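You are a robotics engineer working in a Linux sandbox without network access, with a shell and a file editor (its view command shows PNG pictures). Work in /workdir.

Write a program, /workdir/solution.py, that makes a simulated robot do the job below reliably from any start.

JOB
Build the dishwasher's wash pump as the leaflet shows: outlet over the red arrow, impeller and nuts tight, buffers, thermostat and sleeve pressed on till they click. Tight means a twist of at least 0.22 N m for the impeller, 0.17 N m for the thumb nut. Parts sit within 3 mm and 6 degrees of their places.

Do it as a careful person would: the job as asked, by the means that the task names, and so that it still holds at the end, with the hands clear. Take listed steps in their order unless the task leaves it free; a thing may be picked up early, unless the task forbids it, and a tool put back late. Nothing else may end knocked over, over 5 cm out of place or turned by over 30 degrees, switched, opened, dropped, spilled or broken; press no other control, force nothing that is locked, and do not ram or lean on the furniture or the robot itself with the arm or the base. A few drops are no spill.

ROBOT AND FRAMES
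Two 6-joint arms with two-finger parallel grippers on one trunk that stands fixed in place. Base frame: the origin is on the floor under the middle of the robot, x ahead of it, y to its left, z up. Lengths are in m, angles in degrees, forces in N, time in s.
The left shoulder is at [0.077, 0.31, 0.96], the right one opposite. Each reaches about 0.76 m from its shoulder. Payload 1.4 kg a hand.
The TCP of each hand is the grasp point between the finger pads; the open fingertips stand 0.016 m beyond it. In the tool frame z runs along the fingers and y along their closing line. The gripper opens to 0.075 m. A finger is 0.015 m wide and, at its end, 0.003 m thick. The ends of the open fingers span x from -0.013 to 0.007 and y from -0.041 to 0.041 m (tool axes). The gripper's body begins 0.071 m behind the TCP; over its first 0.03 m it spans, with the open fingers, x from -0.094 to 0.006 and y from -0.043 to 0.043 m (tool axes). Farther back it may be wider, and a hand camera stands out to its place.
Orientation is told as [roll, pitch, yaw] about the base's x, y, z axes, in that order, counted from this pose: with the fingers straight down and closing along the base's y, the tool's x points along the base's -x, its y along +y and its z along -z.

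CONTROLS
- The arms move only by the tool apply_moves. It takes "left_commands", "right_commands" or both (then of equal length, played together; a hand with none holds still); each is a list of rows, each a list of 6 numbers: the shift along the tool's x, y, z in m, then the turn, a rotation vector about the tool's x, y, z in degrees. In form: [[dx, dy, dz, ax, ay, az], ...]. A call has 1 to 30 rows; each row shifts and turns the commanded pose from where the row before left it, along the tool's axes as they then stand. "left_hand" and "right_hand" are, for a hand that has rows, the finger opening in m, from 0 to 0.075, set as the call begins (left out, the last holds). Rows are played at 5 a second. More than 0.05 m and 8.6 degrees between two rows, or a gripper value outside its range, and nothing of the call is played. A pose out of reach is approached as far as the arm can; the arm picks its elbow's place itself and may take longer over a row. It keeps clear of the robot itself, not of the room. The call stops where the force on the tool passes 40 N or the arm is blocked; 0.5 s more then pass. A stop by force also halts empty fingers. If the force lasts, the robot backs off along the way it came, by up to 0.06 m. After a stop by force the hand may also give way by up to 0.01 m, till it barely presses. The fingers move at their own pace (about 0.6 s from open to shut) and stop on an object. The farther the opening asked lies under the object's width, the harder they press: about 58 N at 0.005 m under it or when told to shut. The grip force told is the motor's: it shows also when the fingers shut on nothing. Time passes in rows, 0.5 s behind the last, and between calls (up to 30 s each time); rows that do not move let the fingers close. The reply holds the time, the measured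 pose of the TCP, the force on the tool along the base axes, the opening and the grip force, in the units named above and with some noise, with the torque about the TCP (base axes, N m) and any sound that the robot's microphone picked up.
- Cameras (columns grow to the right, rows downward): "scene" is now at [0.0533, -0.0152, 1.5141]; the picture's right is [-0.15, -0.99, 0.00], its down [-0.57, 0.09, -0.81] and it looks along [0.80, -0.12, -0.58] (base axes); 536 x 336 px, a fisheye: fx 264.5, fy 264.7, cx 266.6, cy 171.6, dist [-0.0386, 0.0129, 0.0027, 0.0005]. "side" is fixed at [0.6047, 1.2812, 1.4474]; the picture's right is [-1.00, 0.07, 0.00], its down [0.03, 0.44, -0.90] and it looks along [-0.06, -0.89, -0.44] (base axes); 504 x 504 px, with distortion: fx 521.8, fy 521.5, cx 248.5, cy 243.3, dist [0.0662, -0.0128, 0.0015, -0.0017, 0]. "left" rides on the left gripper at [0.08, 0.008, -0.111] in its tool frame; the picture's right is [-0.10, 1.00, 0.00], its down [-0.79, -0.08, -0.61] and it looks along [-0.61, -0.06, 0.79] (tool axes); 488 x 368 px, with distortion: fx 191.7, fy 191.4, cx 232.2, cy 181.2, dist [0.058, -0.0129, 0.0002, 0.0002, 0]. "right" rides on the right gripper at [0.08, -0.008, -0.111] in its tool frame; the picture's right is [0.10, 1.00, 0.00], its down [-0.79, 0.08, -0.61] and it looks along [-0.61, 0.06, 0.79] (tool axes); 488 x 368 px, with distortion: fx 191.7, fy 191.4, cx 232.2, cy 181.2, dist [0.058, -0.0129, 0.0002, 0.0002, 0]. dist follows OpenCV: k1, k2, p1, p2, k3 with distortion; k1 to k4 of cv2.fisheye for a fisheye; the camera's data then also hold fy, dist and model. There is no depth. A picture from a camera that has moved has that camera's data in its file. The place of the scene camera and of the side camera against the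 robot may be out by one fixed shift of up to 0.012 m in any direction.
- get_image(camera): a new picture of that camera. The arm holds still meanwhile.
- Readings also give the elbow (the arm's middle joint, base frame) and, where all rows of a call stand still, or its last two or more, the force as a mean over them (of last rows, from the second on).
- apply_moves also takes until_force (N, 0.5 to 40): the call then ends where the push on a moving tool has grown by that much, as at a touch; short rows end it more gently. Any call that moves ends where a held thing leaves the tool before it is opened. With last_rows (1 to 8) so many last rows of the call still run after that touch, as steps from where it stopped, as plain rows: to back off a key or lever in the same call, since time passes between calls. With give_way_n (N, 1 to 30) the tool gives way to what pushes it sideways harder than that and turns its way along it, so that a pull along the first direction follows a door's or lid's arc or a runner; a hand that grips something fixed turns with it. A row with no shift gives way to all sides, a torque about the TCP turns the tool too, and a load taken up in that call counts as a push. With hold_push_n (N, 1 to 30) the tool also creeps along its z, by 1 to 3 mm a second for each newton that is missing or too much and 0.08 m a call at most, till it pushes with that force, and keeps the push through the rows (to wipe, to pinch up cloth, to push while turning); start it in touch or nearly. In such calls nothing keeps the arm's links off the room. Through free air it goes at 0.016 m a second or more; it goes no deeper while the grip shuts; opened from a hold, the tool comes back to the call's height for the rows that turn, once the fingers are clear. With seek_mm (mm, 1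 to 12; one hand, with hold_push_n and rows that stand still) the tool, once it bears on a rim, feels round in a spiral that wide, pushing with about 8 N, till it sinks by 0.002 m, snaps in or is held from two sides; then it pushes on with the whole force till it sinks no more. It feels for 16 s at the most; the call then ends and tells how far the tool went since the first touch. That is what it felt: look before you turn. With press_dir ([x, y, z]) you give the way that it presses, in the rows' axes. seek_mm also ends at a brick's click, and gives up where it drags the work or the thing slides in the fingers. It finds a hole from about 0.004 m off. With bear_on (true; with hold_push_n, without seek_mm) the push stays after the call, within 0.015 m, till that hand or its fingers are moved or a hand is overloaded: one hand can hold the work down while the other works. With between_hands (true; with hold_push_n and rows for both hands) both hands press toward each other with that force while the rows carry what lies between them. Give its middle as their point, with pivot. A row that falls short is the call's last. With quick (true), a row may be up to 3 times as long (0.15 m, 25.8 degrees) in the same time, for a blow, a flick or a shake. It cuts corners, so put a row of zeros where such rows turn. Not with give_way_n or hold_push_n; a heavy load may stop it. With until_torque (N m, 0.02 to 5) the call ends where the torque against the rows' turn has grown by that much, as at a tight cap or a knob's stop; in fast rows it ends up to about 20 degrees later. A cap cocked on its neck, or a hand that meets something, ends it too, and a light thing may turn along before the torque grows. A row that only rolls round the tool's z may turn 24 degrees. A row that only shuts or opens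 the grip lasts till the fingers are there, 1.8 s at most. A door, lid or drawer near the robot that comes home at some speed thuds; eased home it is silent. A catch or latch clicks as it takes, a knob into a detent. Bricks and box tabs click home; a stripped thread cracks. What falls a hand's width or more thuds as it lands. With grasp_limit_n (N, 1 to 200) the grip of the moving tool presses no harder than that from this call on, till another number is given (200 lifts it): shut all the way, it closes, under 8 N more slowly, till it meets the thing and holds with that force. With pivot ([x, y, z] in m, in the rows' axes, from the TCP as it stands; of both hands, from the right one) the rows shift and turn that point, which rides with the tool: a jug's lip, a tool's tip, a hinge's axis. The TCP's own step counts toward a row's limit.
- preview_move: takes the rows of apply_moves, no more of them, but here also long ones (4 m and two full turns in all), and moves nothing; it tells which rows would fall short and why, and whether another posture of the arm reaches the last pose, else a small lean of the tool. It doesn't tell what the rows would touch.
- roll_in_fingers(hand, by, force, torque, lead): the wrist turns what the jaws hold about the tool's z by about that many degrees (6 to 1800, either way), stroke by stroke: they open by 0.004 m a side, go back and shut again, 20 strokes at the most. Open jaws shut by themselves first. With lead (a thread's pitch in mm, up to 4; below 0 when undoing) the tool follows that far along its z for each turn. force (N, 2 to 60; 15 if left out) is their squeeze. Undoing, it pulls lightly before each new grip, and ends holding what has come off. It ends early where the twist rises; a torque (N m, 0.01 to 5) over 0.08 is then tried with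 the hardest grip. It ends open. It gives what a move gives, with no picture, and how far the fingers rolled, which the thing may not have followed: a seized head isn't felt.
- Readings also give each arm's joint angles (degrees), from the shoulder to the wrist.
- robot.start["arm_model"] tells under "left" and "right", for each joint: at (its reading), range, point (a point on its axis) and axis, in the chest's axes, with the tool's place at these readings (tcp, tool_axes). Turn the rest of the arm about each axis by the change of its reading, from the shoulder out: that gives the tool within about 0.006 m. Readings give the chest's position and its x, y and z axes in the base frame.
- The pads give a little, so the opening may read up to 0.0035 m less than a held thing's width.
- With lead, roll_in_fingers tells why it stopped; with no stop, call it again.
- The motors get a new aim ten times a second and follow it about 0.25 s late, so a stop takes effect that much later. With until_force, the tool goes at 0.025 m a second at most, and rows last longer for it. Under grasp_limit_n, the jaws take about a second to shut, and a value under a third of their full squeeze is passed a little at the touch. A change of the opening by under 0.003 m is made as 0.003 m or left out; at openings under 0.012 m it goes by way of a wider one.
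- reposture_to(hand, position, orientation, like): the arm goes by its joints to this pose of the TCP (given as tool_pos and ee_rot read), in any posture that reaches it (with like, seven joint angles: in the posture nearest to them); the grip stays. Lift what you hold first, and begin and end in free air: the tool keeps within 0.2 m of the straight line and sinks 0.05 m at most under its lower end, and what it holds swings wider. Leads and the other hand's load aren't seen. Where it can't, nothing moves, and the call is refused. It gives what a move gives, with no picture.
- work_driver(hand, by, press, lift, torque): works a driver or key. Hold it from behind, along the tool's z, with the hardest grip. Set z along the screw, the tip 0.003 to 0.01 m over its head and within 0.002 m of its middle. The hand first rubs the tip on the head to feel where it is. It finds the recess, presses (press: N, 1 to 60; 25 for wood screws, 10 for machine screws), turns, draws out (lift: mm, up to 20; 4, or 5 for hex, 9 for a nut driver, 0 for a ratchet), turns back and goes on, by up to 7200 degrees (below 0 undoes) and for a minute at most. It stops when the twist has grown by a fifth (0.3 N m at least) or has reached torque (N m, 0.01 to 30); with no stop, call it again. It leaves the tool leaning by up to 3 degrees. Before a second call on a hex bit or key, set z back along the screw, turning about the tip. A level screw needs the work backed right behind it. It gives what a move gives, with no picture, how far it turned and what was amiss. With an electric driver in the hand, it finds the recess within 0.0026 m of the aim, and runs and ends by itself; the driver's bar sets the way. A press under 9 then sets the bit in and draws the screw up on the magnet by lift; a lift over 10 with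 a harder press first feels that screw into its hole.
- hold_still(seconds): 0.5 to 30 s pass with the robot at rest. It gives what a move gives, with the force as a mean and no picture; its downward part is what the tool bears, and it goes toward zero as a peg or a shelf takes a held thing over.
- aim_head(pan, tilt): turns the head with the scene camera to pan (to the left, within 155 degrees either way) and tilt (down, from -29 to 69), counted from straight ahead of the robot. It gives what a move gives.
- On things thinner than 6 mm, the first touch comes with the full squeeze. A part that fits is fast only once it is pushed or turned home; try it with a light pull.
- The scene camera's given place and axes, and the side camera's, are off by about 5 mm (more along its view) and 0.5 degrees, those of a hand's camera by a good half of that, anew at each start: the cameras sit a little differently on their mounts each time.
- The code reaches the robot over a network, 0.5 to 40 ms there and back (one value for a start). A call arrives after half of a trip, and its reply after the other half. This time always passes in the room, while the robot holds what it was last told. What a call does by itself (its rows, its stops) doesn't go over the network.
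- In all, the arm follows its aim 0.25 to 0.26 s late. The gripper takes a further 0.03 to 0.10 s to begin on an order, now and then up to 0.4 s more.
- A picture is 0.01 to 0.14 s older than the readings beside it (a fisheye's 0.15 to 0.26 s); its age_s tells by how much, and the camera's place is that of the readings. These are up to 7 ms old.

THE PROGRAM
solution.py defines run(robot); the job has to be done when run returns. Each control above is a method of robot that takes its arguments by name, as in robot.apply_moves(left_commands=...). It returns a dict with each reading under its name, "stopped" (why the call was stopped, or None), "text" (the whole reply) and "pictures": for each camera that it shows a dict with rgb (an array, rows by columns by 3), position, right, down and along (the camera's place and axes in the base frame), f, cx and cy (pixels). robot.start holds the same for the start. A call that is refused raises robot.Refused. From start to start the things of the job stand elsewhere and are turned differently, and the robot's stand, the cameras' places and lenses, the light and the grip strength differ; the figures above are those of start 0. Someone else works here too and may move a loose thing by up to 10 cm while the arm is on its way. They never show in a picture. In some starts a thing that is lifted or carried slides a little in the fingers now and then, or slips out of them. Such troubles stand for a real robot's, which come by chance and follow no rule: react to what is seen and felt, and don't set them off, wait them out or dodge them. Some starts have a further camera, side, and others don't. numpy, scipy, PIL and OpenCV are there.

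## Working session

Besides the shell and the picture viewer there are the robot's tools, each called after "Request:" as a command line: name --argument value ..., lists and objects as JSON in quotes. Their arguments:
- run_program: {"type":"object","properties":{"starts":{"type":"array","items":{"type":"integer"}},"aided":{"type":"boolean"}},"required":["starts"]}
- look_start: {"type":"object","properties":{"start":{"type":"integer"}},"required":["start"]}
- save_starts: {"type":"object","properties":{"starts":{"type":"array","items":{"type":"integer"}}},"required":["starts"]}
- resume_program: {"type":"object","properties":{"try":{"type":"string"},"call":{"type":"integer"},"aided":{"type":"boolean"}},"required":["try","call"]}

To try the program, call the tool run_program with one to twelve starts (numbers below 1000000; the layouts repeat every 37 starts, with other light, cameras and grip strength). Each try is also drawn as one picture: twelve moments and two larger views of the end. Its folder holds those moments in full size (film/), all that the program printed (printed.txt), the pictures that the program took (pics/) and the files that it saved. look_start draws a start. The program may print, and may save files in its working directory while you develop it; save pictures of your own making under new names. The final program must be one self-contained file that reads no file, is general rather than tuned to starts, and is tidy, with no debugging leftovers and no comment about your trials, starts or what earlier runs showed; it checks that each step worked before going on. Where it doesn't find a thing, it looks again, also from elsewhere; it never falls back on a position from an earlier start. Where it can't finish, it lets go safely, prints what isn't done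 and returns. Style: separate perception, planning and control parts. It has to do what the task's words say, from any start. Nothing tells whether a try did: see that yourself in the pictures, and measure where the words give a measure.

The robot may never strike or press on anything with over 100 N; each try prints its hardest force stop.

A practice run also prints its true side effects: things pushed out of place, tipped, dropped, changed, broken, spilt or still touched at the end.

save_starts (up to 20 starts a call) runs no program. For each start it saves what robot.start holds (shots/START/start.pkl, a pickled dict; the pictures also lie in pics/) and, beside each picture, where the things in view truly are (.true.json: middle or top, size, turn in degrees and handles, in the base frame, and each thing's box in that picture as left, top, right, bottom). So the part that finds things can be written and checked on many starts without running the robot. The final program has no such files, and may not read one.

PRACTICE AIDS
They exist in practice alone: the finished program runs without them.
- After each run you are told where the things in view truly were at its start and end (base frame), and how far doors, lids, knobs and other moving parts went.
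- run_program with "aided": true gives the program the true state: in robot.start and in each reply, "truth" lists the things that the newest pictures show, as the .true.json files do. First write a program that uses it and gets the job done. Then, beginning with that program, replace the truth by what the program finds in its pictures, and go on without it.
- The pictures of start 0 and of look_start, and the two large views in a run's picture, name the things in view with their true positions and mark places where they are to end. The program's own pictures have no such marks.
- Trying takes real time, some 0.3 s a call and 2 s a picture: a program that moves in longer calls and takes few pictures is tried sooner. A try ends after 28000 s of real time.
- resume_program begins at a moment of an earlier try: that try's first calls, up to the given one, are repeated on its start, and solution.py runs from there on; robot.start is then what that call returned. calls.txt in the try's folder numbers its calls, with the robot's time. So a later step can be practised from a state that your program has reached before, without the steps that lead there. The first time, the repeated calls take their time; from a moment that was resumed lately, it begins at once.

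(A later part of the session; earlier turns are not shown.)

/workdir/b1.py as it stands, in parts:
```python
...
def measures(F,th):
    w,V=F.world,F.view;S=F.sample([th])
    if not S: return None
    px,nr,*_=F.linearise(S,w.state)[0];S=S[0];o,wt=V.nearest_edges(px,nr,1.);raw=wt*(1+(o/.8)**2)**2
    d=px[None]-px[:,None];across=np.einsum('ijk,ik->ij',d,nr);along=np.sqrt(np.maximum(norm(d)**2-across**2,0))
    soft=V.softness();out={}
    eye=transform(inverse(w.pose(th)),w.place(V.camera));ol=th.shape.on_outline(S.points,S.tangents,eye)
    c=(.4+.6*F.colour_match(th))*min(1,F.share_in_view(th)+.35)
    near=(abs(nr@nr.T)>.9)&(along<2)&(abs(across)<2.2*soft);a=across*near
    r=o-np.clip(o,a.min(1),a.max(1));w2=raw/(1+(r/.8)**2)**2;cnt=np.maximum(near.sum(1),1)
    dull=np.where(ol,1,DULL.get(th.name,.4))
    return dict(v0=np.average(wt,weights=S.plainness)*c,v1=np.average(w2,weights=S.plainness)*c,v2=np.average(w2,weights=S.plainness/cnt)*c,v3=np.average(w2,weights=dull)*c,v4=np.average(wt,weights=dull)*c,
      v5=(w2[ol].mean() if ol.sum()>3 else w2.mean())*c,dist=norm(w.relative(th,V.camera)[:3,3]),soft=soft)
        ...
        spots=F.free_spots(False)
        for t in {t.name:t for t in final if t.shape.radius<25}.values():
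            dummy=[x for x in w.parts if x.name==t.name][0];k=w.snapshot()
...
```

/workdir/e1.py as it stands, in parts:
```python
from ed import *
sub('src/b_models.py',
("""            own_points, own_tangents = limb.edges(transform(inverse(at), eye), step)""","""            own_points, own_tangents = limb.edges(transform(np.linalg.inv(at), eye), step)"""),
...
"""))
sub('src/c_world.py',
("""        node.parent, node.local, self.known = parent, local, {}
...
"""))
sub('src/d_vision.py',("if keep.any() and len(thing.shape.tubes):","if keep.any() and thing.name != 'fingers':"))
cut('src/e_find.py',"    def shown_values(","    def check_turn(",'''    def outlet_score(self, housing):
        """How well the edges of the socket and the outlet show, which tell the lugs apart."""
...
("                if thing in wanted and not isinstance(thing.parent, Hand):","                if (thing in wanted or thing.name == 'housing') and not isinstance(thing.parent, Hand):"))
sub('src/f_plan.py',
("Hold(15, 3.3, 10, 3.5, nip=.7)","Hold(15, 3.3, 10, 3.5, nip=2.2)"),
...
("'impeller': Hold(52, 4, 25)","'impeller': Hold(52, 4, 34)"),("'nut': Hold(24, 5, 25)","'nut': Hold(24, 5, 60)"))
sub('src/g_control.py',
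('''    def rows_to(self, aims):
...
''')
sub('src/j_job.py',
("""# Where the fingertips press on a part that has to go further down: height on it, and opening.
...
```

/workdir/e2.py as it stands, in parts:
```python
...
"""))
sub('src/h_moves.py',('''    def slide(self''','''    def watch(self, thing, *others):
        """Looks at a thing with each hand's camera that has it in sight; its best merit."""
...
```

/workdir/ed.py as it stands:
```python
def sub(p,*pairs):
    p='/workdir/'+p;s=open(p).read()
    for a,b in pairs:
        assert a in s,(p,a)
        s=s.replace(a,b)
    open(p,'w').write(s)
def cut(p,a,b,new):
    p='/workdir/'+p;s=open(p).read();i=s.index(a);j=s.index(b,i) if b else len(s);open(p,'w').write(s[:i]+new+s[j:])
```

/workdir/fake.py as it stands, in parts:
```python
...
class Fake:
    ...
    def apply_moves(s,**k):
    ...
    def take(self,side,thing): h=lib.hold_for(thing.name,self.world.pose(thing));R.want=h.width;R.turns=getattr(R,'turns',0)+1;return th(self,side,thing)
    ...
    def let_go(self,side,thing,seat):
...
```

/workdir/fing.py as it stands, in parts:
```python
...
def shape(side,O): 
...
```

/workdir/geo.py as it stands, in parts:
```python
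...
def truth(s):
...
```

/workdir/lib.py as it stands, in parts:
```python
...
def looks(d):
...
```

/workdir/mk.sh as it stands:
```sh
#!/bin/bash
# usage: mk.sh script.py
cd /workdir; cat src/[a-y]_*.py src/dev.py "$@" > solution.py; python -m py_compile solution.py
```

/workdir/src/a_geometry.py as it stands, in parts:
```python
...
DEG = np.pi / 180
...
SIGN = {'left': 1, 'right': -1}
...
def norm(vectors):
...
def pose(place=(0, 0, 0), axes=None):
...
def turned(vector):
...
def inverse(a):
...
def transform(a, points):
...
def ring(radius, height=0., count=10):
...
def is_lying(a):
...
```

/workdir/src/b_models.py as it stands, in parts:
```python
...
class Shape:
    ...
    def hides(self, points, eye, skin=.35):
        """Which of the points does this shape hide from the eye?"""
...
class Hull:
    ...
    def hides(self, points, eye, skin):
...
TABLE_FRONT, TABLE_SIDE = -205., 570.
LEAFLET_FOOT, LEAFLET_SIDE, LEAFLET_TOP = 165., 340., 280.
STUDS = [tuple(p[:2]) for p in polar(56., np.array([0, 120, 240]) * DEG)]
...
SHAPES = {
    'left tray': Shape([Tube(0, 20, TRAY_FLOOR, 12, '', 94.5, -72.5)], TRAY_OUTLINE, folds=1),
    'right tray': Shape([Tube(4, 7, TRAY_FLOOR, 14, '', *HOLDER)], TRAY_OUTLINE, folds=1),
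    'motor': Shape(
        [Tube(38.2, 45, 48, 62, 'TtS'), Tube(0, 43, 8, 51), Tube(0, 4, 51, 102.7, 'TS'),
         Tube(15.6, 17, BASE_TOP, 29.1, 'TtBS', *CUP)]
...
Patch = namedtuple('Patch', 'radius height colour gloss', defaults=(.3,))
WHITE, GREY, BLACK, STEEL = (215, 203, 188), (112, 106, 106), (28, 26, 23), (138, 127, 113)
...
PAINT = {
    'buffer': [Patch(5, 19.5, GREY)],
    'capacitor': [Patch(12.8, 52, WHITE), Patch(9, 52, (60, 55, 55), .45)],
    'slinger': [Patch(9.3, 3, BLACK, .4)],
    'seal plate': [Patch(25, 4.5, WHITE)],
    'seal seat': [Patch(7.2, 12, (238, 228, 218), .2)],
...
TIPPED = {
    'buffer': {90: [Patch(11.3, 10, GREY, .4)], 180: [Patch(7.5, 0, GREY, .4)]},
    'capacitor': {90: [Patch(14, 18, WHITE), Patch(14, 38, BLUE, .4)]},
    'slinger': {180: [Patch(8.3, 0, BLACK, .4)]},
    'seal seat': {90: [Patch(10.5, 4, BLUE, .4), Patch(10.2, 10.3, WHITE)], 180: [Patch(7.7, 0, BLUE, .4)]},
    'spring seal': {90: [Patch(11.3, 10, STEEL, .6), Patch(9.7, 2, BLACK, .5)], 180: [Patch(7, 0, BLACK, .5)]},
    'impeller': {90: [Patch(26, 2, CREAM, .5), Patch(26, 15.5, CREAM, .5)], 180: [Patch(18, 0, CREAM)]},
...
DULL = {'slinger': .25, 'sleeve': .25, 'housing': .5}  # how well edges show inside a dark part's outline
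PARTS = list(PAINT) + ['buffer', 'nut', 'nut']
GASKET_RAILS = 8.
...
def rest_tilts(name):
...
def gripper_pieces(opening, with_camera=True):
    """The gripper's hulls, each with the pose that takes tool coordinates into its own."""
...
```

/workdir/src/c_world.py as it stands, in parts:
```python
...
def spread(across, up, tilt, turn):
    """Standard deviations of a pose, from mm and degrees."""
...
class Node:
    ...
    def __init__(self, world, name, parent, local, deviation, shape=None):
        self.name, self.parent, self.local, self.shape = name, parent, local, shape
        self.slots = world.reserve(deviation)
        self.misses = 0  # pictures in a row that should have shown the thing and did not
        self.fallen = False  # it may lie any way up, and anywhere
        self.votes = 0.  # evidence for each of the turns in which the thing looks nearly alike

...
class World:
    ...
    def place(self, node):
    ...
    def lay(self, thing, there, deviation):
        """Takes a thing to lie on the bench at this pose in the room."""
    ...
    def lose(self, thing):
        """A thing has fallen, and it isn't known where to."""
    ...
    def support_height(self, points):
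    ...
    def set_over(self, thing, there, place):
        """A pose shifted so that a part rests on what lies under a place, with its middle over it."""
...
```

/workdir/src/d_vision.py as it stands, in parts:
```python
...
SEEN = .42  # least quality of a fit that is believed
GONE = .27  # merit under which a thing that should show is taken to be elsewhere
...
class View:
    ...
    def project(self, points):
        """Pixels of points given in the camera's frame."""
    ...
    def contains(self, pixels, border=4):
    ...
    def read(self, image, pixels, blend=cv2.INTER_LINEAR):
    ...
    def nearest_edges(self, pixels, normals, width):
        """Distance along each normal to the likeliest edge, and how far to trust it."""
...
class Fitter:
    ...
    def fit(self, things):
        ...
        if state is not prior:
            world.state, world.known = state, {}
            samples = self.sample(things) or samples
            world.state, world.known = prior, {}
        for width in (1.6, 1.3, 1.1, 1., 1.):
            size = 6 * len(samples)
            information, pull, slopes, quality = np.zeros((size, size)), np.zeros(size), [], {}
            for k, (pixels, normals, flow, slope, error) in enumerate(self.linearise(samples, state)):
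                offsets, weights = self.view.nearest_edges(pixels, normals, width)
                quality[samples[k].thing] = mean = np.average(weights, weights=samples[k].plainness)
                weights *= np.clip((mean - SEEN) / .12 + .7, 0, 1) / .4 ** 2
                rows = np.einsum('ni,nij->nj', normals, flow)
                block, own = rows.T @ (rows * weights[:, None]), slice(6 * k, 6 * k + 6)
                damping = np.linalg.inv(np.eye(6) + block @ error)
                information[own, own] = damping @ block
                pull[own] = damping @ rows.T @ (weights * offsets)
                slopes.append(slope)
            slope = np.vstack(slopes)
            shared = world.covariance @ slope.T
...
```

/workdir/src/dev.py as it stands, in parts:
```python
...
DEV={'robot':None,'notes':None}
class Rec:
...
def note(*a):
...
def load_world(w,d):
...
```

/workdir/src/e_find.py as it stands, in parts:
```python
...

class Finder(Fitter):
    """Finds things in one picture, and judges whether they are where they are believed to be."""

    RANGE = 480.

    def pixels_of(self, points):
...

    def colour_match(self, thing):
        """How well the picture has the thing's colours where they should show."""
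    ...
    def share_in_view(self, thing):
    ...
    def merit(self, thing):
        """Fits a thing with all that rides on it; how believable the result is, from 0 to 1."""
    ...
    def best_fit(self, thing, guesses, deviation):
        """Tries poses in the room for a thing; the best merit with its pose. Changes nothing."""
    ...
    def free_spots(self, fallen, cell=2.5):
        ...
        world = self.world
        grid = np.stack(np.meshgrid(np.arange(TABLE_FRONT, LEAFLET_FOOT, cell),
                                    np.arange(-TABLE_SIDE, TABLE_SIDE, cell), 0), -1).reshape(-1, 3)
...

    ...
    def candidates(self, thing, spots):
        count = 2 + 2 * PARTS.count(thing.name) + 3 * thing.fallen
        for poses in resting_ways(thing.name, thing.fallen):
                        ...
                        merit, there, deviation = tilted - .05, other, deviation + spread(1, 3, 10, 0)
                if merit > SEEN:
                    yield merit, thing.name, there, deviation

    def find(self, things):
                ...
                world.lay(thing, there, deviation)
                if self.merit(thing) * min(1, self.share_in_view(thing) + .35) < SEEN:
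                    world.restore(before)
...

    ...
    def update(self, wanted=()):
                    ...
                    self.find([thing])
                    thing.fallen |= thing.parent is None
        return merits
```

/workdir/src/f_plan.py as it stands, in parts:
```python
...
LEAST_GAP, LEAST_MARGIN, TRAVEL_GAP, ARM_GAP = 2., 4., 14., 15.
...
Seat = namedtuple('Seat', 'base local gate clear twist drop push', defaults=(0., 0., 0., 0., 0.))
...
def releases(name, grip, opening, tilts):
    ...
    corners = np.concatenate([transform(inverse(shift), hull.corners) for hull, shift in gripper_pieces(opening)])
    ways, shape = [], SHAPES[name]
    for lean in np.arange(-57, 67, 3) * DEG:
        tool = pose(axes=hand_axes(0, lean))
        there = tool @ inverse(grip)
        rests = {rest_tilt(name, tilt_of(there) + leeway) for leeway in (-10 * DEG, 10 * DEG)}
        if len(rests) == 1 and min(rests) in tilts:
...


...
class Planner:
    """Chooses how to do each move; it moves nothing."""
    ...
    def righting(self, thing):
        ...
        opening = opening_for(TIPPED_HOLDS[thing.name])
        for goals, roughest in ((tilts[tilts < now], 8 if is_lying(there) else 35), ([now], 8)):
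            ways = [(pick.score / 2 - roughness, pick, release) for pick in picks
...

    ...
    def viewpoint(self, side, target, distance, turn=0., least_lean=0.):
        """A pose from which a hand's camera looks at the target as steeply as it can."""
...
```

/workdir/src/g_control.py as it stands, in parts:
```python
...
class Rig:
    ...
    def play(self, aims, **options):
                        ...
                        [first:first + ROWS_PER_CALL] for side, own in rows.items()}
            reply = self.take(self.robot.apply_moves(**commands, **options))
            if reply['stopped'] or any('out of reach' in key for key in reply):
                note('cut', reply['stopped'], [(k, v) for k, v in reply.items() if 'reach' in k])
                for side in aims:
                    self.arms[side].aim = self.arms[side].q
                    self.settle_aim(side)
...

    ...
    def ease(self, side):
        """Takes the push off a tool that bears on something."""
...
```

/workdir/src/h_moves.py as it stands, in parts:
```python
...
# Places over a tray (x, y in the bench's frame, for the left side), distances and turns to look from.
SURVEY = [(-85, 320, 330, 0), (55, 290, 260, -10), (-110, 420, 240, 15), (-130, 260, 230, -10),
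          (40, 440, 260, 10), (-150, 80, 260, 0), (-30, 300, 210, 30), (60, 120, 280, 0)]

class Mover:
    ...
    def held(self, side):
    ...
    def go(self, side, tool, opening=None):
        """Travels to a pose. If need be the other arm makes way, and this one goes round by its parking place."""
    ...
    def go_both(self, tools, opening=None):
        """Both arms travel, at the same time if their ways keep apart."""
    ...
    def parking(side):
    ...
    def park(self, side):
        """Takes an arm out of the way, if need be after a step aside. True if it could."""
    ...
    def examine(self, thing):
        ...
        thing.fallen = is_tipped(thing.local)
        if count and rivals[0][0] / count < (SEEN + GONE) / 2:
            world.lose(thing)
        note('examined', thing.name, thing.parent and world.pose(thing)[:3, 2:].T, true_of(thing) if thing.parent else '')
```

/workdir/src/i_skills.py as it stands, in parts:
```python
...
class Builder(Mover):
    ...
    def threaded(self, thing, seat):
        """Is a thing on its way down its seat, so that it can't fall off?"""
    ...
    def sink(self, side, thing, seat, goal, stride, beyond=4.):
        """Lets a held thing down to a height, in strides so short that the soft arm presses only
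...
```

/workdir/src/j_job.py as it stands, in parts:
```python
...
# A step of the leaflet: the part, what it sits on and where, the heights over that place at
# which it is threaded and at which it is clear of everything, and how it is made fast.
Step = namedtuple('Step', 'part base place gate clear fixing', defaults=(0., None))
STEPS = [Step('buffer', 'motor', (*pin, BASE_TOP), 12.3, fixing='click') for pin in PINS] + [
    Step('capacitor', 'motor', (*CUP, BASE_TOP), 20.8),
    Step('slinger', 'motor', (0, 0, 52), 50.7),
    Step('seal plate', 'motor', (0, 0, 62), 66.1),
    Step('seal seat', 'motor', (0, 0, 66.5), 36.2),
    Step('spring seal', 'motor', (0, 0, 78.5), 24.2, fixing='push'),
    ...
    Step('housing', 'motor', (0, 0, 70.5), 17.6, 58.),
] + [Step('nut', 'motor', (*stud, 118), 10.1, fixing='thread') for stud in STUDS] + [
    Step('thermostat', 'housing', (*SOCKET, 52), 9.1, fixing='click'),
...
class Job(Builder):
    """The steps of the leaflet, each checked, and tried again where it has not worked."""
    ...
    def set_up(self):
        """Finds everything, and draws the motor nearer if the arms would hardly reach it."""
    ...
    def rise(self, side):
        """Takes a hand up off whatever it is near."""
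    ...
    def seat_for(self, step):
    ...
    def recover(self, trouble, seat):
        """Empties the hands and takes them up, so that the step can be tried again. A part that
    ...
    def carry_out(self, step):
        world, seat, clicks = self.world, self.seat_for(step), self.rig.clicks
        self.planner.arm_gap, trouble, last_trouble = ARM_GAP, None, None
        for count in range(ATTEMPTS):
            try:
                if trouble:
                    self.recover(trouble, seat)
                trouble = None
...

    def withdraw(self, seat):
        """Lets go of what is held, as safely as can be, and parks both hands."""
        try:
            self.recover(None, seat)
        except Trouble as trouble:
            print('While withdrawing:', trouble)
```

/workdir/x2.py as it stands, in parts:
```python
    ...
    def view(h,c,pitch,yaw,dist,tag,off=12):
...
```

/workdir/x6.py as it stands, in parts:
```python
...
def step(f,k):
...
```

View /workdir/v/a.png

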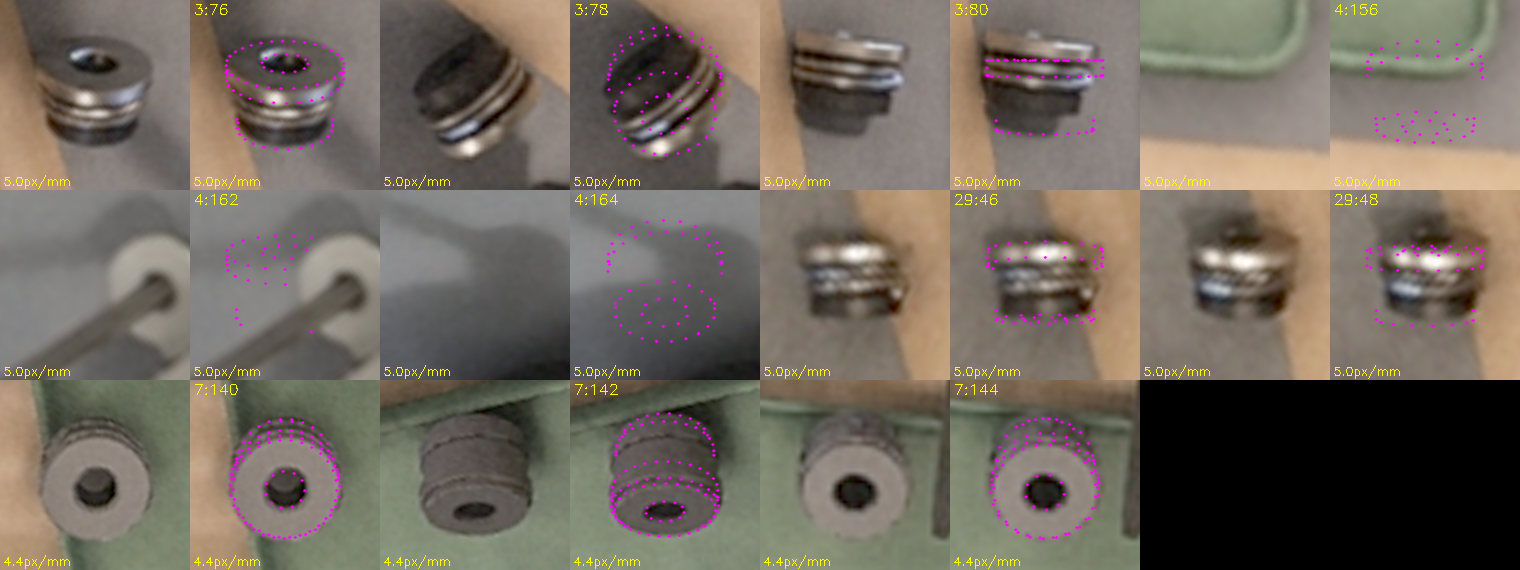

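```bash
cd /workdir; export OMP_NUM_THREADS=1 OPENBLAS_NUM_THREADS=1; cp -r src src_old4
python - <<'E'
exec(open('/workdir/ed.py').read())
sub('src/b_models.py',("PARTS = list(PAINT)","ROUNDED = {'buffer': 1.35}  # how much less sharply a part's edges are defined\nPARTS = list(PAINT)"))
sub('src/d_vision.py',("self.view.nearest_edges(pixels, normals, width)\n                quality","self.view.nearest_edges(\n                    pixels, normals, width * ROUNDED.get(samples[k].thing.name, 1))\n                quality"))
E
sed -i 's/o,wt=V.nearest_edges(px,nr,1.);raw=wt\*(1+(o\/.8)\*\*2)\*\*2/k_=ROUNDED.get(th.name,1);o,wt=V.nearest_edges(px,nr,k_);raw=wt*(1+(o\/.8\/k_)**2)**2/; s/for t in {t.name:t for t in final if t.shape.radius<25}.values():/for t in [x for x in w.parts if x.name=="buffer"][:1]:/' b1.py
(python b1.py tmp/b1a.pkl 016_start{20,11,2,0,3,4} & python b1.py tmp/b1b.pkl 016_start{35,12,7,9,15,29}; wait); python b2.py | grep -E "^buffer|016" | cut -c1-200
cat > t6.py <<'E'
exec(open('/workdir/lib.py').read())
for d,name,ns in (('016_start3','spring seal',range(76,84)),('016_start29','spring seal',range(46,59)),('016_start35','spring seal',range(84,94))):
    Ws=list((n,v(),a,b,w) for n,w,v,wanted,a,b in looks(d) if ns[0]<=n<=ns[-1]+8);l=None
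    for n,V,a,b,w in Ws:
        for x in (a,b):
            load_world(w,x);t=[t for t in w.parts if t.name==name][0]
            if l is None and t.parent is w.bench and is_lying(t.local): l=t.local
    if l is None: l=t.local
    for n,V,a,b,w in Ws:
        if n>ns[-1]: continue
        load_world(w,b);t=[t for t in w.parts if t.name==name][0];t.parent=None;F=Finder(w,V)
        there=w.pose(w.bench)@l;centre=pose(transform(there,t.shape.middle))
        m,there=F.best_fit(t,[there,centre@turned(Z*np.pi)@inverse(centre)@there],spread(3,.4,1,6))
        if there is None: continue
        w.lay(t,there,np.zeros(6));eye=w.place(V.camera);out=[]
        for r,h in ((11.5,12.5),(11.2,7.5),(9.7,2)):
            P=transform(there,ring(r,h,20));P=P[np.argsort(norm(P-eye))[:8]];c=V.read(V.rgb,F.pixels_of(P)[None])[0];out.append((np.percentile(c.mean(1),[10,50,90]).round(),np.median(c,0).round()))
        print(d,n,round(m,2),round(F.colour_match(t),2),*[f'{a}{b}' for a,b in out])
E
python t6.py
```

```text
buffer        27 123 v0 0.53 0.60/0.35 0.47 | v1 0.59 0.71/0.39 0.75 | v2 0.55 0.69/0.39 0.73 | v3 0.60 0.71/0.38 0.74 | v5 0.63 0.71/0.37 0.74
('016_start11', 15, 'buffer') {'v0': 0.47, 'v1': 0.75, 'v2': 0.73, 'v3': 0.74, 'v4': 0.49, 'v5': 0.74, 'dist': 232.51, 'soft': 1.24} [ 398. -418.  744.]
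('016_start20', 15, 'buffer') {'v0': 0.44, 'v1': 0.64, 'v2': 0.61, 'v3': 0.64, 'v4': 0.43, 'v5': 0.64, 'dist': 239.15, 'soft': 1.29} [ 402. -316.  740.]
('016_start20', 12, 'buffer') {'v0': 0.44, 'v1': 0.6, 'v2': 0.48, 'v3': 0.55, 'v4': 0.45, 'v5': 0.49, 'dist': 373.79, 'soft': 1.23} [738. -95. 740.]
('016_start20', 9, 'buffer') {'v0': 0.41, 'v1': 0.56, 'v2': 0.48, 'v3': 0.54, 'v4': 0.41, 'v5': 0.53, 'dist': 393.34, 'soft': 1.2} [ 528. -420.  740.]
('016_start0', 12, 'buffer') {'v0': 0.44, 'v1': 0.5, 'v2': 0.49, 'v3': 0.5, 'v4': 0.45, 'v5': 0.49, 'dist': 359.38, 'soft': 0.95} [687. -88. 740.]
('016_start0', 12, 'buffer') {'v0': 0.38, 'v1': 0.45, 'v2': 0.41, 'v3': 0.45, 'v4': 0.39, 'v5': 0.45, 'dist': 349.69, 'soft': 0.95} [ 686. -110.  740.]
('016_start11', 14, 'buffer') {'v0': 0.34, 'v1': 0.43, 'v2': 0.48, 'v3': 0.43, 'v4': 0.34, 'v5': 0.42, 'dist': 308.03, 'soft': 1.28} [552. 282. 744.]
('016_start35', 9, 'buffer') {'v0': 0.38, 'v1': 0.43, 'v2': 0.46, 'v3': 0.42, 'v4': 0.4, 'v5': 0.4, 'dist': 478.61, 'soft': 0.87} [ 669. -132.  740.]
('016_start0', 9, 'buffer') {'v0': 0.38, 'v1': 0.45, 'v2': 0.46, 'v3': 0.4, 'v4': 0.35, 'v5': 0.35, 'dist': 415.81, 'soft': 0.92} [ 581. -107.  744.]
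('016_start11', 8, 'buffer') {'v0': 0.39, 'v1': 0.41, 'v2': 0.36, 'v3': 0.39, 'v4': 0.38, 'v5': 0.37, 'dist': 429.98, 'soft': 1.21} [643. 327. 744.]
016_start3 76 0.37 0.74 [ 51.  60. 146.][73. 58. 56.] [34. 54. 63.][63. 53. 45.] [20. 26. 39.][32. 24. 22.]
016_start3 78 0.31 0.52 [ 9. 10. 37.][13. 10.  8.] [ 49.  57. 116.][72. 55. 50.] [ 46.  62. 155.][81. 60. 44.]
016_start3 80 0.38 0.74 [ 15.  72. 132.][70. 70. 76.] [ 14.  70. 109.][78. 68. 60.] [59. 65. 81.][72. 63. 59.]
016_start3 83 0.41 0.71 [67. 83. 94.][89. 81. 75.] [26. 45. 97.][52. 43. 47.] [ 16.  30. 111.][37. 29. 26.]
016_start29 46 0.33 1.0 [118. 200. 206.][219. 200. 179.] [108. 117. 125.][141. 119.  92.] [156. 171. 176.][195. 174. 144.]
016_start29 53 0.48 0.76 [185. 200. 212.][221. 204. 176.] [164. 181. 218.][205. 184. 153.] [154. 168. 186.][194. 170. 140.]
016_start29 56 0.34 0.72 [39. 61. 93.][76. 62. 45.] [ 87.  94. 121.][112.  94.  73.] [78. 82. 86.][98. 81. 66.]
016_start29 58 0.35 0.51 [161. 168. 188.][186. 168. 154.] [ 71.  84. 157.][102.  83.  67.] [101. 109. 176.][131. 107.  86.]
016_start35 84 0.39 0.76 [ 48. 102. 141.][111. 106.  89.] [ 43.  84. 113.][93. 84. 75.] [ 39.  70. 105.][74. 69. 63.]
016_start35 86 0.39 0.89 [ 43.  86. 107.][93. 86. 80.] [30. 68. 93.][77. 68. 59.] [19. 28. 45.][30. 27. 26.]
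016_start35 88 0.55 0.95 [37. 45. 71.][49. 45. 40.] [23. 42. 63.][46. 42. 37.] [17. 36. 43.][42. 36. 31.]
016_start35 90 0.43 0.85 [ 52.  62. 201.][69. 63. 56.] [74. 80. 88.][86. 80. 76.] [79. 82. 87.][88. 82. 77.]
016_start35 93 0.47 0.6 [13. 24. 50.][25. 28. 19.] [ 45. 106. 165.][111. 107. 101.] [ 27.  48. 160.][53. 49. 43.]
```

```bash
cd /workdir; export OMP_NUM_THREADS=1 OPENBLAS_NUM_THREADS=1
python - <<'E'
exec(open('/workdir/ed.py').read())
sub('src/b_models.py',("{'buffer': 1.35}","{'buffer': 1.22}"),
 ("[Patch(11.3, 10, STEEL, .6), Patch(9.7, 2, BLACK, .5)]","[Patch(11.3, 10, (80, 72, 65), .8), Patch(9.7, 2, (45, 40, 37), .7)]"))
sub('src/e_find.py',("np.arange(TABLE_FRONT, LEAFLET_FOOT, cell)","np.arange(TABLE_FRONT, LEAFLET_FOOT - 12, cell)"),
 ("count = 2 + 2 * PARTS.count(thing.name) + 3 * thing.fallen","count = 3 + 3 * PARTS.count(thing.name) + 3 * thing.fallen"),
 ("                if merit > SEEN:\n                    yield merit","                if merit > least_merit(thing) and all(norm(spot - mirage) > 12 for mirage in thing.mirages):\n                    yield merit"),
 ("if self.merit(thing) * min(1, self.share_in_view(thing) + .35) < SEEN:","if self.merit(thing) * min(1, self.share_in_view(thing) + .35) < least_merit(thing) - .03:"),
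 ("class Finder(Fitter):",'''def least_merit(thing):
    """From which merit a find is believed; a fallen part is examined afterwards in any case."""
    return SEEN - .05 * (thing.fallen and thing.name in TIPPED)


class Finder(Fitter):'''),
 ("                    thing.fallen |= thing.parent is None\n",""))
sub('src/c_world.py',("        self.votes = 0.","        self.mirages = []  # places where it seemed to lie and did not\n        self.votes = 0."))
sub('src/h_moves.py',("< (SEEN + GONE) / 2:\n            world.lose(thing)","< GONE:\n            thing.mirages.append(np.r_[middle[:2], world.support_height(middle)])\n            world.lose(thing)"))
E
cat > cv1.py <<'E'
exec(open('/workdir/lib.py').read())
def setup(d):
    for n,w,v,wanted,a,b in looks(d):
        V=v();load_world(w,b)
        if n>8: break
    for t in w.parts: t.parent=None
    for h in w.hands.values(): h.opening=75
    return w,V
G=np.stack(np.meshgrid(np.arange(-200,150,20.),np.arange(0,561,20.),5,indexing='ij'),-1).reshape(-1,3)
def cover(w,V,e,side):
    x,y,dist,turn=e;s=SIGN[side];P=Planner(w);B=w.pose(w.bench)
    tool=P.viewpoint(side,transform(B,(x,y*s,0)),dist,turn*s*DEG)
    if tool is None: return np.zeros(len(G),bool)
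    C=tool@w.cameras[side].local;pts=transform(B,G*(1,s,1));seen=transform(inverse(C),pts)
    ok=V.contains(V.project(seen),22)&(seen[:,2]>.5*norm(seen))&(norm(seen)<300)
    for hull,sh in gripper_pieces(75,False):
        l=sh@inverse(tool);ok&=~hull.hides(transform(l,pts),transform(l,C[:3,3]),6)
    return ok
Ws=[setup('016_start%d'%s) for s in (20,2,9,7,15,0)];print([w.place(w.bench).round() for w,_ in Ws])
cases=[(w,V,side) for w,V in Ws for side in SIGN]
cnt=np.array([sum(cover(w,V,e,side).astype(int) for e in SURVEY) for w,V,side in cases])
def show(c): print('\n'.join(''.join('%x'%k for k in r) for r in (c>0).sum(0).reshape(18,-1)[::-1]))
show(cnt)
C=[(x,y,210,t) for x in (-195,-150,-60,40,110) for y in (40,150,260,380,500) for t in (-50,0,50)]
M={e:np.array([cover(w,V,e,side) for w,V,side in cases]) for e in C}
for k in range(9):
    e=max(C,key=lambda e:(M[e]*.25**cnt*(1+(G[:,0]<-100))).sum());cnt=cnt+M[e];print(e,(cnt==0).mean().round(3),(cnt<2).mean().round(3))
show(cnt)
E
time python cv1.py
```

```text
[array([579.,  71., 740.]), array([472., -25., 740.]), array([570.,  72., 740.]), array([504., 120., 740.]), array([573., -75., 740.]), array([517.,  72., 740.])]
00000000002322133310000000000
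0000000038887669c996543300000
00001448acccccccccccccc853000
0017ccccccccccccccccccccc9410
028cccccccccccccccccccccccc61
5bcccccccccccccccccccccccccc6
bcccccccccccccccccccccccccccb
ccccccccccccccccccccccccccccc
ccccccbcccccccccccccccccccccc
bba6618bbaccccccccccccccccbcb
6a8aa5ccc7ccccccccccccccc34ab
8accccccccccccccccccccccc66a8
acccccccccccccccccccccccccccc
ccccccccccccccccccccccccccccc
ccccccccccccccccccccccccccccc
ccccccccccccccccc86cccccccccc
ccccccccccccccc51100017bccccc
ccccccccbbb9610000000001677bb
(-195, 380, 210, 0) 0.153 0.453
(110, 150, 210, 0) 0.075 0.402
(40, 500, 210, 50) 0.017 0.33
(-150, 150, 210, 50) 0.006 0.23
(-60, 40, 210, -50) 0.005 0.166
(-150, 380, 210, 0) 0.004 0.134
(110, 380, 210, 0) 0.0 0.068
(110, 150, 210, 0) 0.0 0.027
(-150, 150, 210, 0) 0.0 0.02
ccccccccccccccccccccccccccccc
ccccccccccccccccccccccccccccc
ccccccccccccccccccccccccccccc
ccccccccccccccccccccccccccccc
ccccccccccccccccccccccccccccc
ccccccccccccccccccccccccccccc
ccccccccccccccccccccccccccccc
ccccccccccccccccccccccccccccc
ccccccccccccccccccccccccccccc
ccccccccccccccccccccccccccccc
ccccccccccccccccccccccccccccc
ccccccccccccccccccccccccccccc
ccccccccccccccccccccccccccccc
ccccccccccccccccccccccccccccc
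ccccccccccccccccccccccccccccc
ccccccccccccccccccccccccccccc
ccccccccccccccccccccccccccccc
ccccccccccccccccccccccccccccb
real	0m7.183s
user	0m5.863s
sys	0m0.090s
```

```bash
cd /workdir; export OMP_NUM_THREADS=1 OPENBLAS_NUM_THREADS=1; grep -h "at grip" runs/016_*/notes.txt | awk -F'[][]' '{print $2}' | python -c "
import sys,numpy as np
A=np.array([list(map(float,l.split())) for l in sys.stdin]);print(len(A),np.percentile(np.hypot(A[:,0],A[:,1]),[50,90,100]),np.percentile(A[:,2],[0,10,50,90,100]))"
python - <<'E'
exec(open('/workdir/ed.py').read())
sub('src/h_moves.py',("""SURVEY = [(-85, 320, 330, 0), (55, 290, 260, -10), (-110, 420, 240, 15), (-130, 260, 230, -10),
          (40, 440, 260, 10), (-150, 80, 260, 0), (-30, 300, 210, 30), (60, 120, 280, 0)]""",
"""SURVEY = [(-85, 320, 330, 0), (55, 290, 260, -10), (-110, 420, 240, 15), (-195, 380, 210, 0),
          (-130, 260, 230, -10), (40, 440, 260, 10), (-150, 80, 260, 0), (-30, 300, 210, 30),
          (60, 120, 280, 0), (40, 500, 210, 50), (-150, 150, 210, 50), (110, 150, 210, 0),
          (-150, 380, 210, 0), (110, 380, 210, 0), (-60, 40, 210, -50)]"""))
sub('src/f_plan.py',("""    ways, shape = [], SHAPES[name]
    for lean in np.arange(-57, 67, 3) * DEG:""","""    ways, shape = [], SHAPES[name]
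    doubt = (28 if np.diff(rest_tilts(name)).max(initial=0) > 100 * DEG else 10) * DEG
    for lean in np.arange(-78, 67, 3) * DEG:"""),("for leeway in (-10 * DEG, 10 * DEG)}","for leeway in (-doubt, doubt)}"),
 ("8 if is_lying(there) else 35","8 if is_lying(there) else 40"))
sub('src/j_job.py',("fixing='thread') for stud in STUDS] + [","fixing='thread') for stud in STUDS + STUDS[:2]] + ["),
 ("""        self.planner.arm_gap, trouble, last_trouble = ARM_GAP, None, None
""","""        self.planner.arm_gap, trouble, last_trouble = ARM_GAP, None, None
        for part in [part for part in self.fitted if part.name == step.part and self.threaded(part, seat)]:
            self.fitted.remove(part)
            self.tight.discard(part)
"""),
 ("# which it is threaded and at which it is clear of everything, and how it is made fast.\n","# which it is threaded and at which it is clear of everything, and how it is made fast.\n# When all three nuts are on, the first two are gone over again.\n"))
cut('src/j_job.py',"    def withdraw(self, seat):","            print('While withdrawing:', trouble)\n",'''    def withdraw(self, seat):
        """Lets go of what is held, as safely as can be, and parks both hands."""
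        for _ in range(3):
            try:
                return self.recover(None, seat)
            except Trouble as trouble:
                print('While withdrawing:', trouble)
        for side in SIGN:
            with contextlib.suppress(Trouble):
                if self.held(side):
                    self.put_down_here(side, self.held(side))
                self.rise(side)
                self.park(side)
''')
print(open('src/j_job.py').read()[-900:])
E
cat ed.py; cat fake.py | head -60
```

```text
49 [0.82036577 1.60208058 9.0141278 ] [-5.8   -0.864 -0.15   0.62   1.88 ]
xcept Trouble as new_trouble:
                note('TROUBLE', new_trouble)
                if isinstance(new_trouble, Lost) and isinstance(last_trouble, Lost):
                    raise
                trouble = last_trouble = new_trouble
        raise Trouble(str(trouble or 'the %s does not get home' % step.part))

    def withdraw(self, seat):
        """Lets go of what is held, as safely as can be, and parks both hands."""
        for _ in range(3):
            try:
                return self.recover(None, seat)
            except Trouble as trouble:
                print('While withdrawing:', trouble)
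        for side in SIGN:
            with contextlib.suppress(Trouble):
                if self.held(side):
                    self.put_down_here(side, self.held(side))
                self.rise(side)
                self.park(side)
            print('While withdrawing:', trouble)



def sub(p,*pairs):
    p='/workdir/'+p;s=open(p).read()
    for a,b in pairs:
        assert a in s,(p,a)
        s=s.replace(a,b)
    open(p,'w').write(s)
def cut(p,a,b,new):
    p='/workdir/'+p;s=open(p).read();i=s.index(a);j=s.index(b,i) if b else len(s);open(p,'w').write(s[:i]+new+s[j:])
# kinematic stand-in: no pictures, no contacts
from lib import *
import lib,pl1
class Fake:
    class Refused(Exception): pass
    def __init__(s):
        s.start=start(0);s.q={h:reported_joints(s.start,h) for h in SIGN};s.cmd={h:forward(h,s.q[h]) for h in SIGN};s.o={h:75 for h in SIGN};s.t=0;s.want=20;s.pics=0
    def reply(s):
        r={'stopped':None,'text':'','clock':s.t}
        for h,g in SIGN.items():
            T=forward(h,s.q[h]);q=s.q[h]/DEG
            r.update({h+'_tool_pos':T[:3,3]/1000,h+'_ee_rot':Rotation.from_matrix(T[:3,:3]@FINGERS_DOWN).as_euler('xyz',degrees=True),h+'_joint angles':[-g*q[0],q[1],0,q[2]+90,q[3]+90,g*q[4]+90,g*q[5]],h+'_grip_width':s.o[h]/1000,h+'_finger_force':0,h+'_ft_force':[0,0,0],h+'_torque':[0,0,.4]})
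        return r
    def apply_moves(s,**k):
        n=0
        for h in SIGN:
            for row in k.get(h+'_commands',[]):
                s.cmd[h]=s.cmd[h]@pose(np.array(row[:3])*1000,rotation(np.array(row[3:])*DEG));a=solve_joints(h,s.cmd[h])[0];s.q[h]=np.clip(s.q[h],a-FRICTION,a+FRICTION);n=len(k[h+'_commands'])
            if h+'_hand' in k: s.o[h]=k[h+'_hand']*1000 or s.want
        s.t+=n*.2+.5;return s.reply()
    def get_image(s,**k): return {"pictures":s.start["pictures"]}
    def reposture_to(s,hand,**k): s.cmd[hand]=forward(hand,s.q[hand]);return s.reply()
    def hold_still(s,**k): return s.reply()
def setup(G,m,sh):
    R=Fake();M=G['Mover'];th=G['Builder'].take_hold
    def find_bench(self):
        v=pl1.virtual(m,sh);w=self.world;load_world(w,dump_world(v));w.covariance*=1e-4;w.covariance+=np.eye(len(w.state))*1e-10
        for h in SIGN: R.q[h]=w.hands[h].q;R.cmd[h]=forward(h,R.q[h]);self.rig.arms[h].aim=R.q[h]
        self.rig.take(R.reply())
    def look(self,side,*wanted,seek=False): R.pics+=1;return {t:.7 for t in wanted}
    def take(self,side,thing): h=lib.hold_for(thing.name,self.world.pose(thing));R.want=h.width;R.turns=getattr(R,'turns',0)+1;return th(self,side,thing)
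    pr=G['Builder'].press
    def press(self,side,point,most,*a):
        t=self.tool(side);pr(self,side,point,4);self.rig.clicks+=most>30;self.slide(side,t)
    lg=G['Builder'].let_go
    def let_go(self,side,thing,seat):
        lg(self,side,thing,seat)
        if seat.gate: thing.local=self.as_turned(thing,seat).local;self.world.known={}
    pk=G['Builder'].pick
    def pick(self,*a): R.t0=getattr(R,'turns',0);return pk(self,*a)
    G['Builder'].pick=pick;G['Builder'].press=press;G['Builder'].let_go=let_go;G['Rig'].twist=lambda self,side:.45*(R.turns-getattr(R,'t0',0)>2);M.find_motor=lambda self:None
    M.search=lambda self,*a:None;M.examine=lambda self,t:None
    M.find_bench=find_bench;M.look=look;G['Builder'].take_hold=take
    return R
if __name__=='__main__':
    exec(open(sys.argv[1]).read(),lib.__dict__);R=setup(lib.__dict__,eval(sys.argv[2]),(0,0));os.chdir('/workdir/tmp/start999');lib.run(R);print(R.t,R.pics)
```

```bash
cd /workdir; export OMP_NUM_THREADS=1 OPENBLAS_NUM_THREADS=1
python - <<'E'
exec(open('/workdir/ed.py').read())
cut('src/j_job.py',"    def withdraw(self, seat):",None,'''    def withdraw(self, seat):
        """Lets go of what is held, as safely as can be, and parks both hands."""
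        for _ in range(3):
            with contextlib.suppress(Trouble):
                return self.recover(None, seat)
        for side in SIGN:
            with contextlib.suppress(Trouble):
                if self.held(side):
                    self.let_down(side, self.held(side))
                self.rise(side)
                self.park(side)

    def let_down(self, side, thing):
        """Lowers a held thing onto whatever is under it, and lets go."""
        world = self.world
        there = world.set_over(thing, world.pose(thing), transform(world.pose(thing), thing.shape.middle))
        seat = Seat(world.bench, inverse(world.pose(world.bench)) @ there)
        with contextlib.suppress(Trouble):
            self.sink(side, thing, seat, -1, 6, 3)
        self.rig.ease(side)
        self.let_go(side, thing, seat)


def run(robot):
    job, left = Job(robot), list(STEPS)
    try:
        job.set_up()
        while left:
            job.carry_out(left[0])
            left.pop(0)
        job.go_both({side: job.parking(side) for side in SIGN})
        print('The pump is assembled.')
    except Exception as trouble:
        print('Stopped:', trouble)
        print('Not done:', ', '.join(step.part for step in left) or 'parking the hands')
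        job.withdraw(job.seat_for((left or STEPS)[0]))


''')
sub('src/g_control.py',("""            reply = self.take(self.robot.apply_moves(**commands, **options))
""","""            try:
                reply = self.take(self.robot.apply_moves(**commands, **options))
            except self.robot.Refused as refusal:
                reply = {'stopped': str(refusal)}
"""))
E
cat > x9.py <<'E'
def run(robot):
    robot=Rec(robot);job=Job(robot);w=DEV['world']=job.world
    try:
        job.set_up();note('motor now',w.place(w.motor))
        for k,step in enumerate(STEPS):
            note('STEP',k,step.part,time.time()-robot.t,time.process_time())
            try: job.carry_out(step)
            except Trouble as e:
                note('FAILED',k,e);print('FAILED',k,e);job.withdraw(job.seat_for(step))
                if step.part in ('seal plate','housing','heater tube','sleeve'): break
        job.go_both({side:job.parking(side) for side in SIGN})
    except Exception: note(traceback.format_exc())
    note('END',time.time()-robot.t,time.process_time())
E
for m in "(420,20)" "(470,-100)" ; do python fake.py x9.py "$m"; grep -E "TROUBLE|FAILED|Error|File|END" tmp/start999/notes.txt | head; grep -c STEP tmp/start999/notes.txt; done; cat pl1.py | head -40
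```

```text
701.3999999999978 262
 522  701.4 END 52.47 49.46
20
719.4999999999981 254
 527  719.5 END 49.76 48.81
20
from lib import *
def virtual(m,shift):
    w=World(start(0));
    for s in SIGN: w.joints_moved(s,solve_joints(s,pose((250,600*SIGN[s],1000),hand_axes(40*DEG*SIGN[s],15*DEG)))[0],np.zeros(6),75)
    w.put(w.bench,None,pose((*m,740)),np.zeros(6))
    for t in w.trays: w.put(t,w.bench,pose(TRAYS[t.name]),np.zeros(6))
    w.put(w.motor,w.bench,pose((*shift,0)),np.zeros(6))
    N={'buffer':[(-50,-310),(-125,-390)],'capacitor':[(-52,-202)],'slinger':[(-125,380)],'seal plate':[(68,345)],'seal seat':[(-125,330)],'spring seal':[(-125,278)],'impeller':[(-112,210)],'gasket':[(88,218)],'heater tube':[(-47,360)],'guide ring':[(-32,255)],'housing':[(68,-240.5)],'nut':[(-125,-220),(-125,-270),(-96,-485)],'sleeve':[(98,-378)],'thermostat':[(-22,-254)],'clamp ring':[(18,-375)]}
    for t in w.parts:
        w.put(t,w.bench,pose((*N[t.name].pop(),4))@(resting_ways(t.name)[0][2 if t.name=='thermostat' else 0]),np.zeros(6))
    return w
S=[('buffer',(*PINS[0],8.3),(12.4,),0),('buffer',(*PINS[1],8.3),(12.4,),0),('capacitor',(*CUP,8.3),(22,),0),('slinger',(0,0,52),(51,),0),('seal plate',(0,0,62),(66,),0),('seal seat',(0,0,66.5),(36,),0),('spring seal',(0,0,78.5),(25,),0),('impeller',(0,0,92),(11,),-90),('gasket',(0,0,76.5),(30,),0),('heater tube',(0,0,66.5),(40,),0),('guide ring',(0,0,94.5),(15,),0),('housing',(0,0,70.5),(45,),0)]+[('nut',(*p,118),(10,),-90) for p in STUDS]+[('thermostat',(*SOCKET,123.6),(9,),0),('sleeve',(0,0,118),(27,),0),('clamp ring',(0,0,122),(36,),0)]
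if __name__=='__main__':
  for m,sh in eval(sys.argv[1]):
    w=virtual(m,sh);P=Planner(w);out=[];t0=time.time()
    for n,p,g,tw in S:
        t=[t for t in w.parts if t.name==n and t.parent is w.bench][0];seat=Seat(w.motor,pose(p),g,tw*DEG)
        pl=P.transfer(t,w.pose(t),seat);txt=n[:6]+':'
        if not pl:
            d=P.detour(t,seat)
            if d:
                w.put(t,w.bench,d.seat.local,np.zeros(6));pl=P.transfer(t,w.pose(t),seat);txt+=f'via({d.side[0]},{w.place(t)[0]:.0f},{w.place(t)[1]:.0f})'
        if pl:
            T=w.pose(w.motor)@pl.seat.local@pl.grip;txt+=f'{pl.side[0]} s{pl.score:.0f} l{np.arccos(-T[2,2])/DEG:.0f} h{bearing(T[:3,1])/DEG-90:.0f}'
        else: txt+='NONE'
        out.append(txt);w.put(t,w.motor,pose(p),np.zeros(6))
    print(m,sh,round(time.time()-t0),' | '.join(out),flush=True)
```

```bash
cd /workdir; export OMP_NUM_THREADS=1 OPENBLAS_NUM_THREADS=1; python - <<'E'
exec(open('/workdir/lib.py').read())
print([(s,*np.round(np.array([t for t in truth(s) if t['name']=='wash motor'][0]['centre'][:2])*1000).astype(int).tolist()) for s in range(37)])
E
ls runs | cut -d_ -f2 | sort -u | tr '\n' ' '; mkdir -p tmp/b/start999; sed "s#/workdir/tmp/start999#/workdir/tmp/b/start999#" fake.py > fake2.py
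(for m in "(425,-120)" "(440,60)" ; do python fake.py x9.py "$m"; grep -E "TROUBLE|FAILED|Error|File|END" tmp/start999/notes.txt | head -5; done) > o0.txt &
(for m in "(590,120)" "(440,130)" ; do python fake2.py x9.py "$m"; grep -E "TROUBLE|FAILED|Error|File|END" tmp/b/start999/notes.txt | head -5; done) > o1.txt; wait; cat o0.txt o1.txt
```

```text
[(0, 520, 70), (1, 420, -80), (2, 470, -30), (3, 570, 70), (4, 520, -30), (5, 520, 20), (6, 470, -80), (7, 520, 120), (8, 520, 20), (9, 570, 70), (10, 471, -36), (11, 520, -30), (12, 520, 70), (13, 520, 20), (14, 474, -54), (15, 570, -80), (16, 524, 3), (17, 570, 70), (18, 520, 70), (19, 570, -30), (20, 574, 56), (21, 470, -30), (22, 523, 108), (23, 524, 57), (24, 520, 70), (25, 520, 70), (26, 470, -30), (27, 520, 20), (28, 520, 120), (29, 574, 63), (30, 520, 20), (31, 470, -30), (32, 520, 20), (33, 570, 120), (34, 570, 70), (35, 520, 120), (36, 420, -80)]
start0 start1 start11 start12 start15 start2 start20 start21 start22 start29 start3 start31 start33 start35 start4 start7 start8 start9 729.5999999999977 257
 534  729.6 END 54.36 51.46
742.4999999999972 257
 539  742.5 END 54.72 52.89
740.2999999999973 261
 547  740.3 END 43.93 41.92
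738.6999999999975 256
 531  738.7 END 57.70 55.55
```

```bash
cd /workdir; ./mk.sh x9.py; rm -f todo.json; du -sh runs; df -h /workdir | tail -1
```

```text
5.0G	runs
/dev/vda        252G  6.6G   75G   9% /
```

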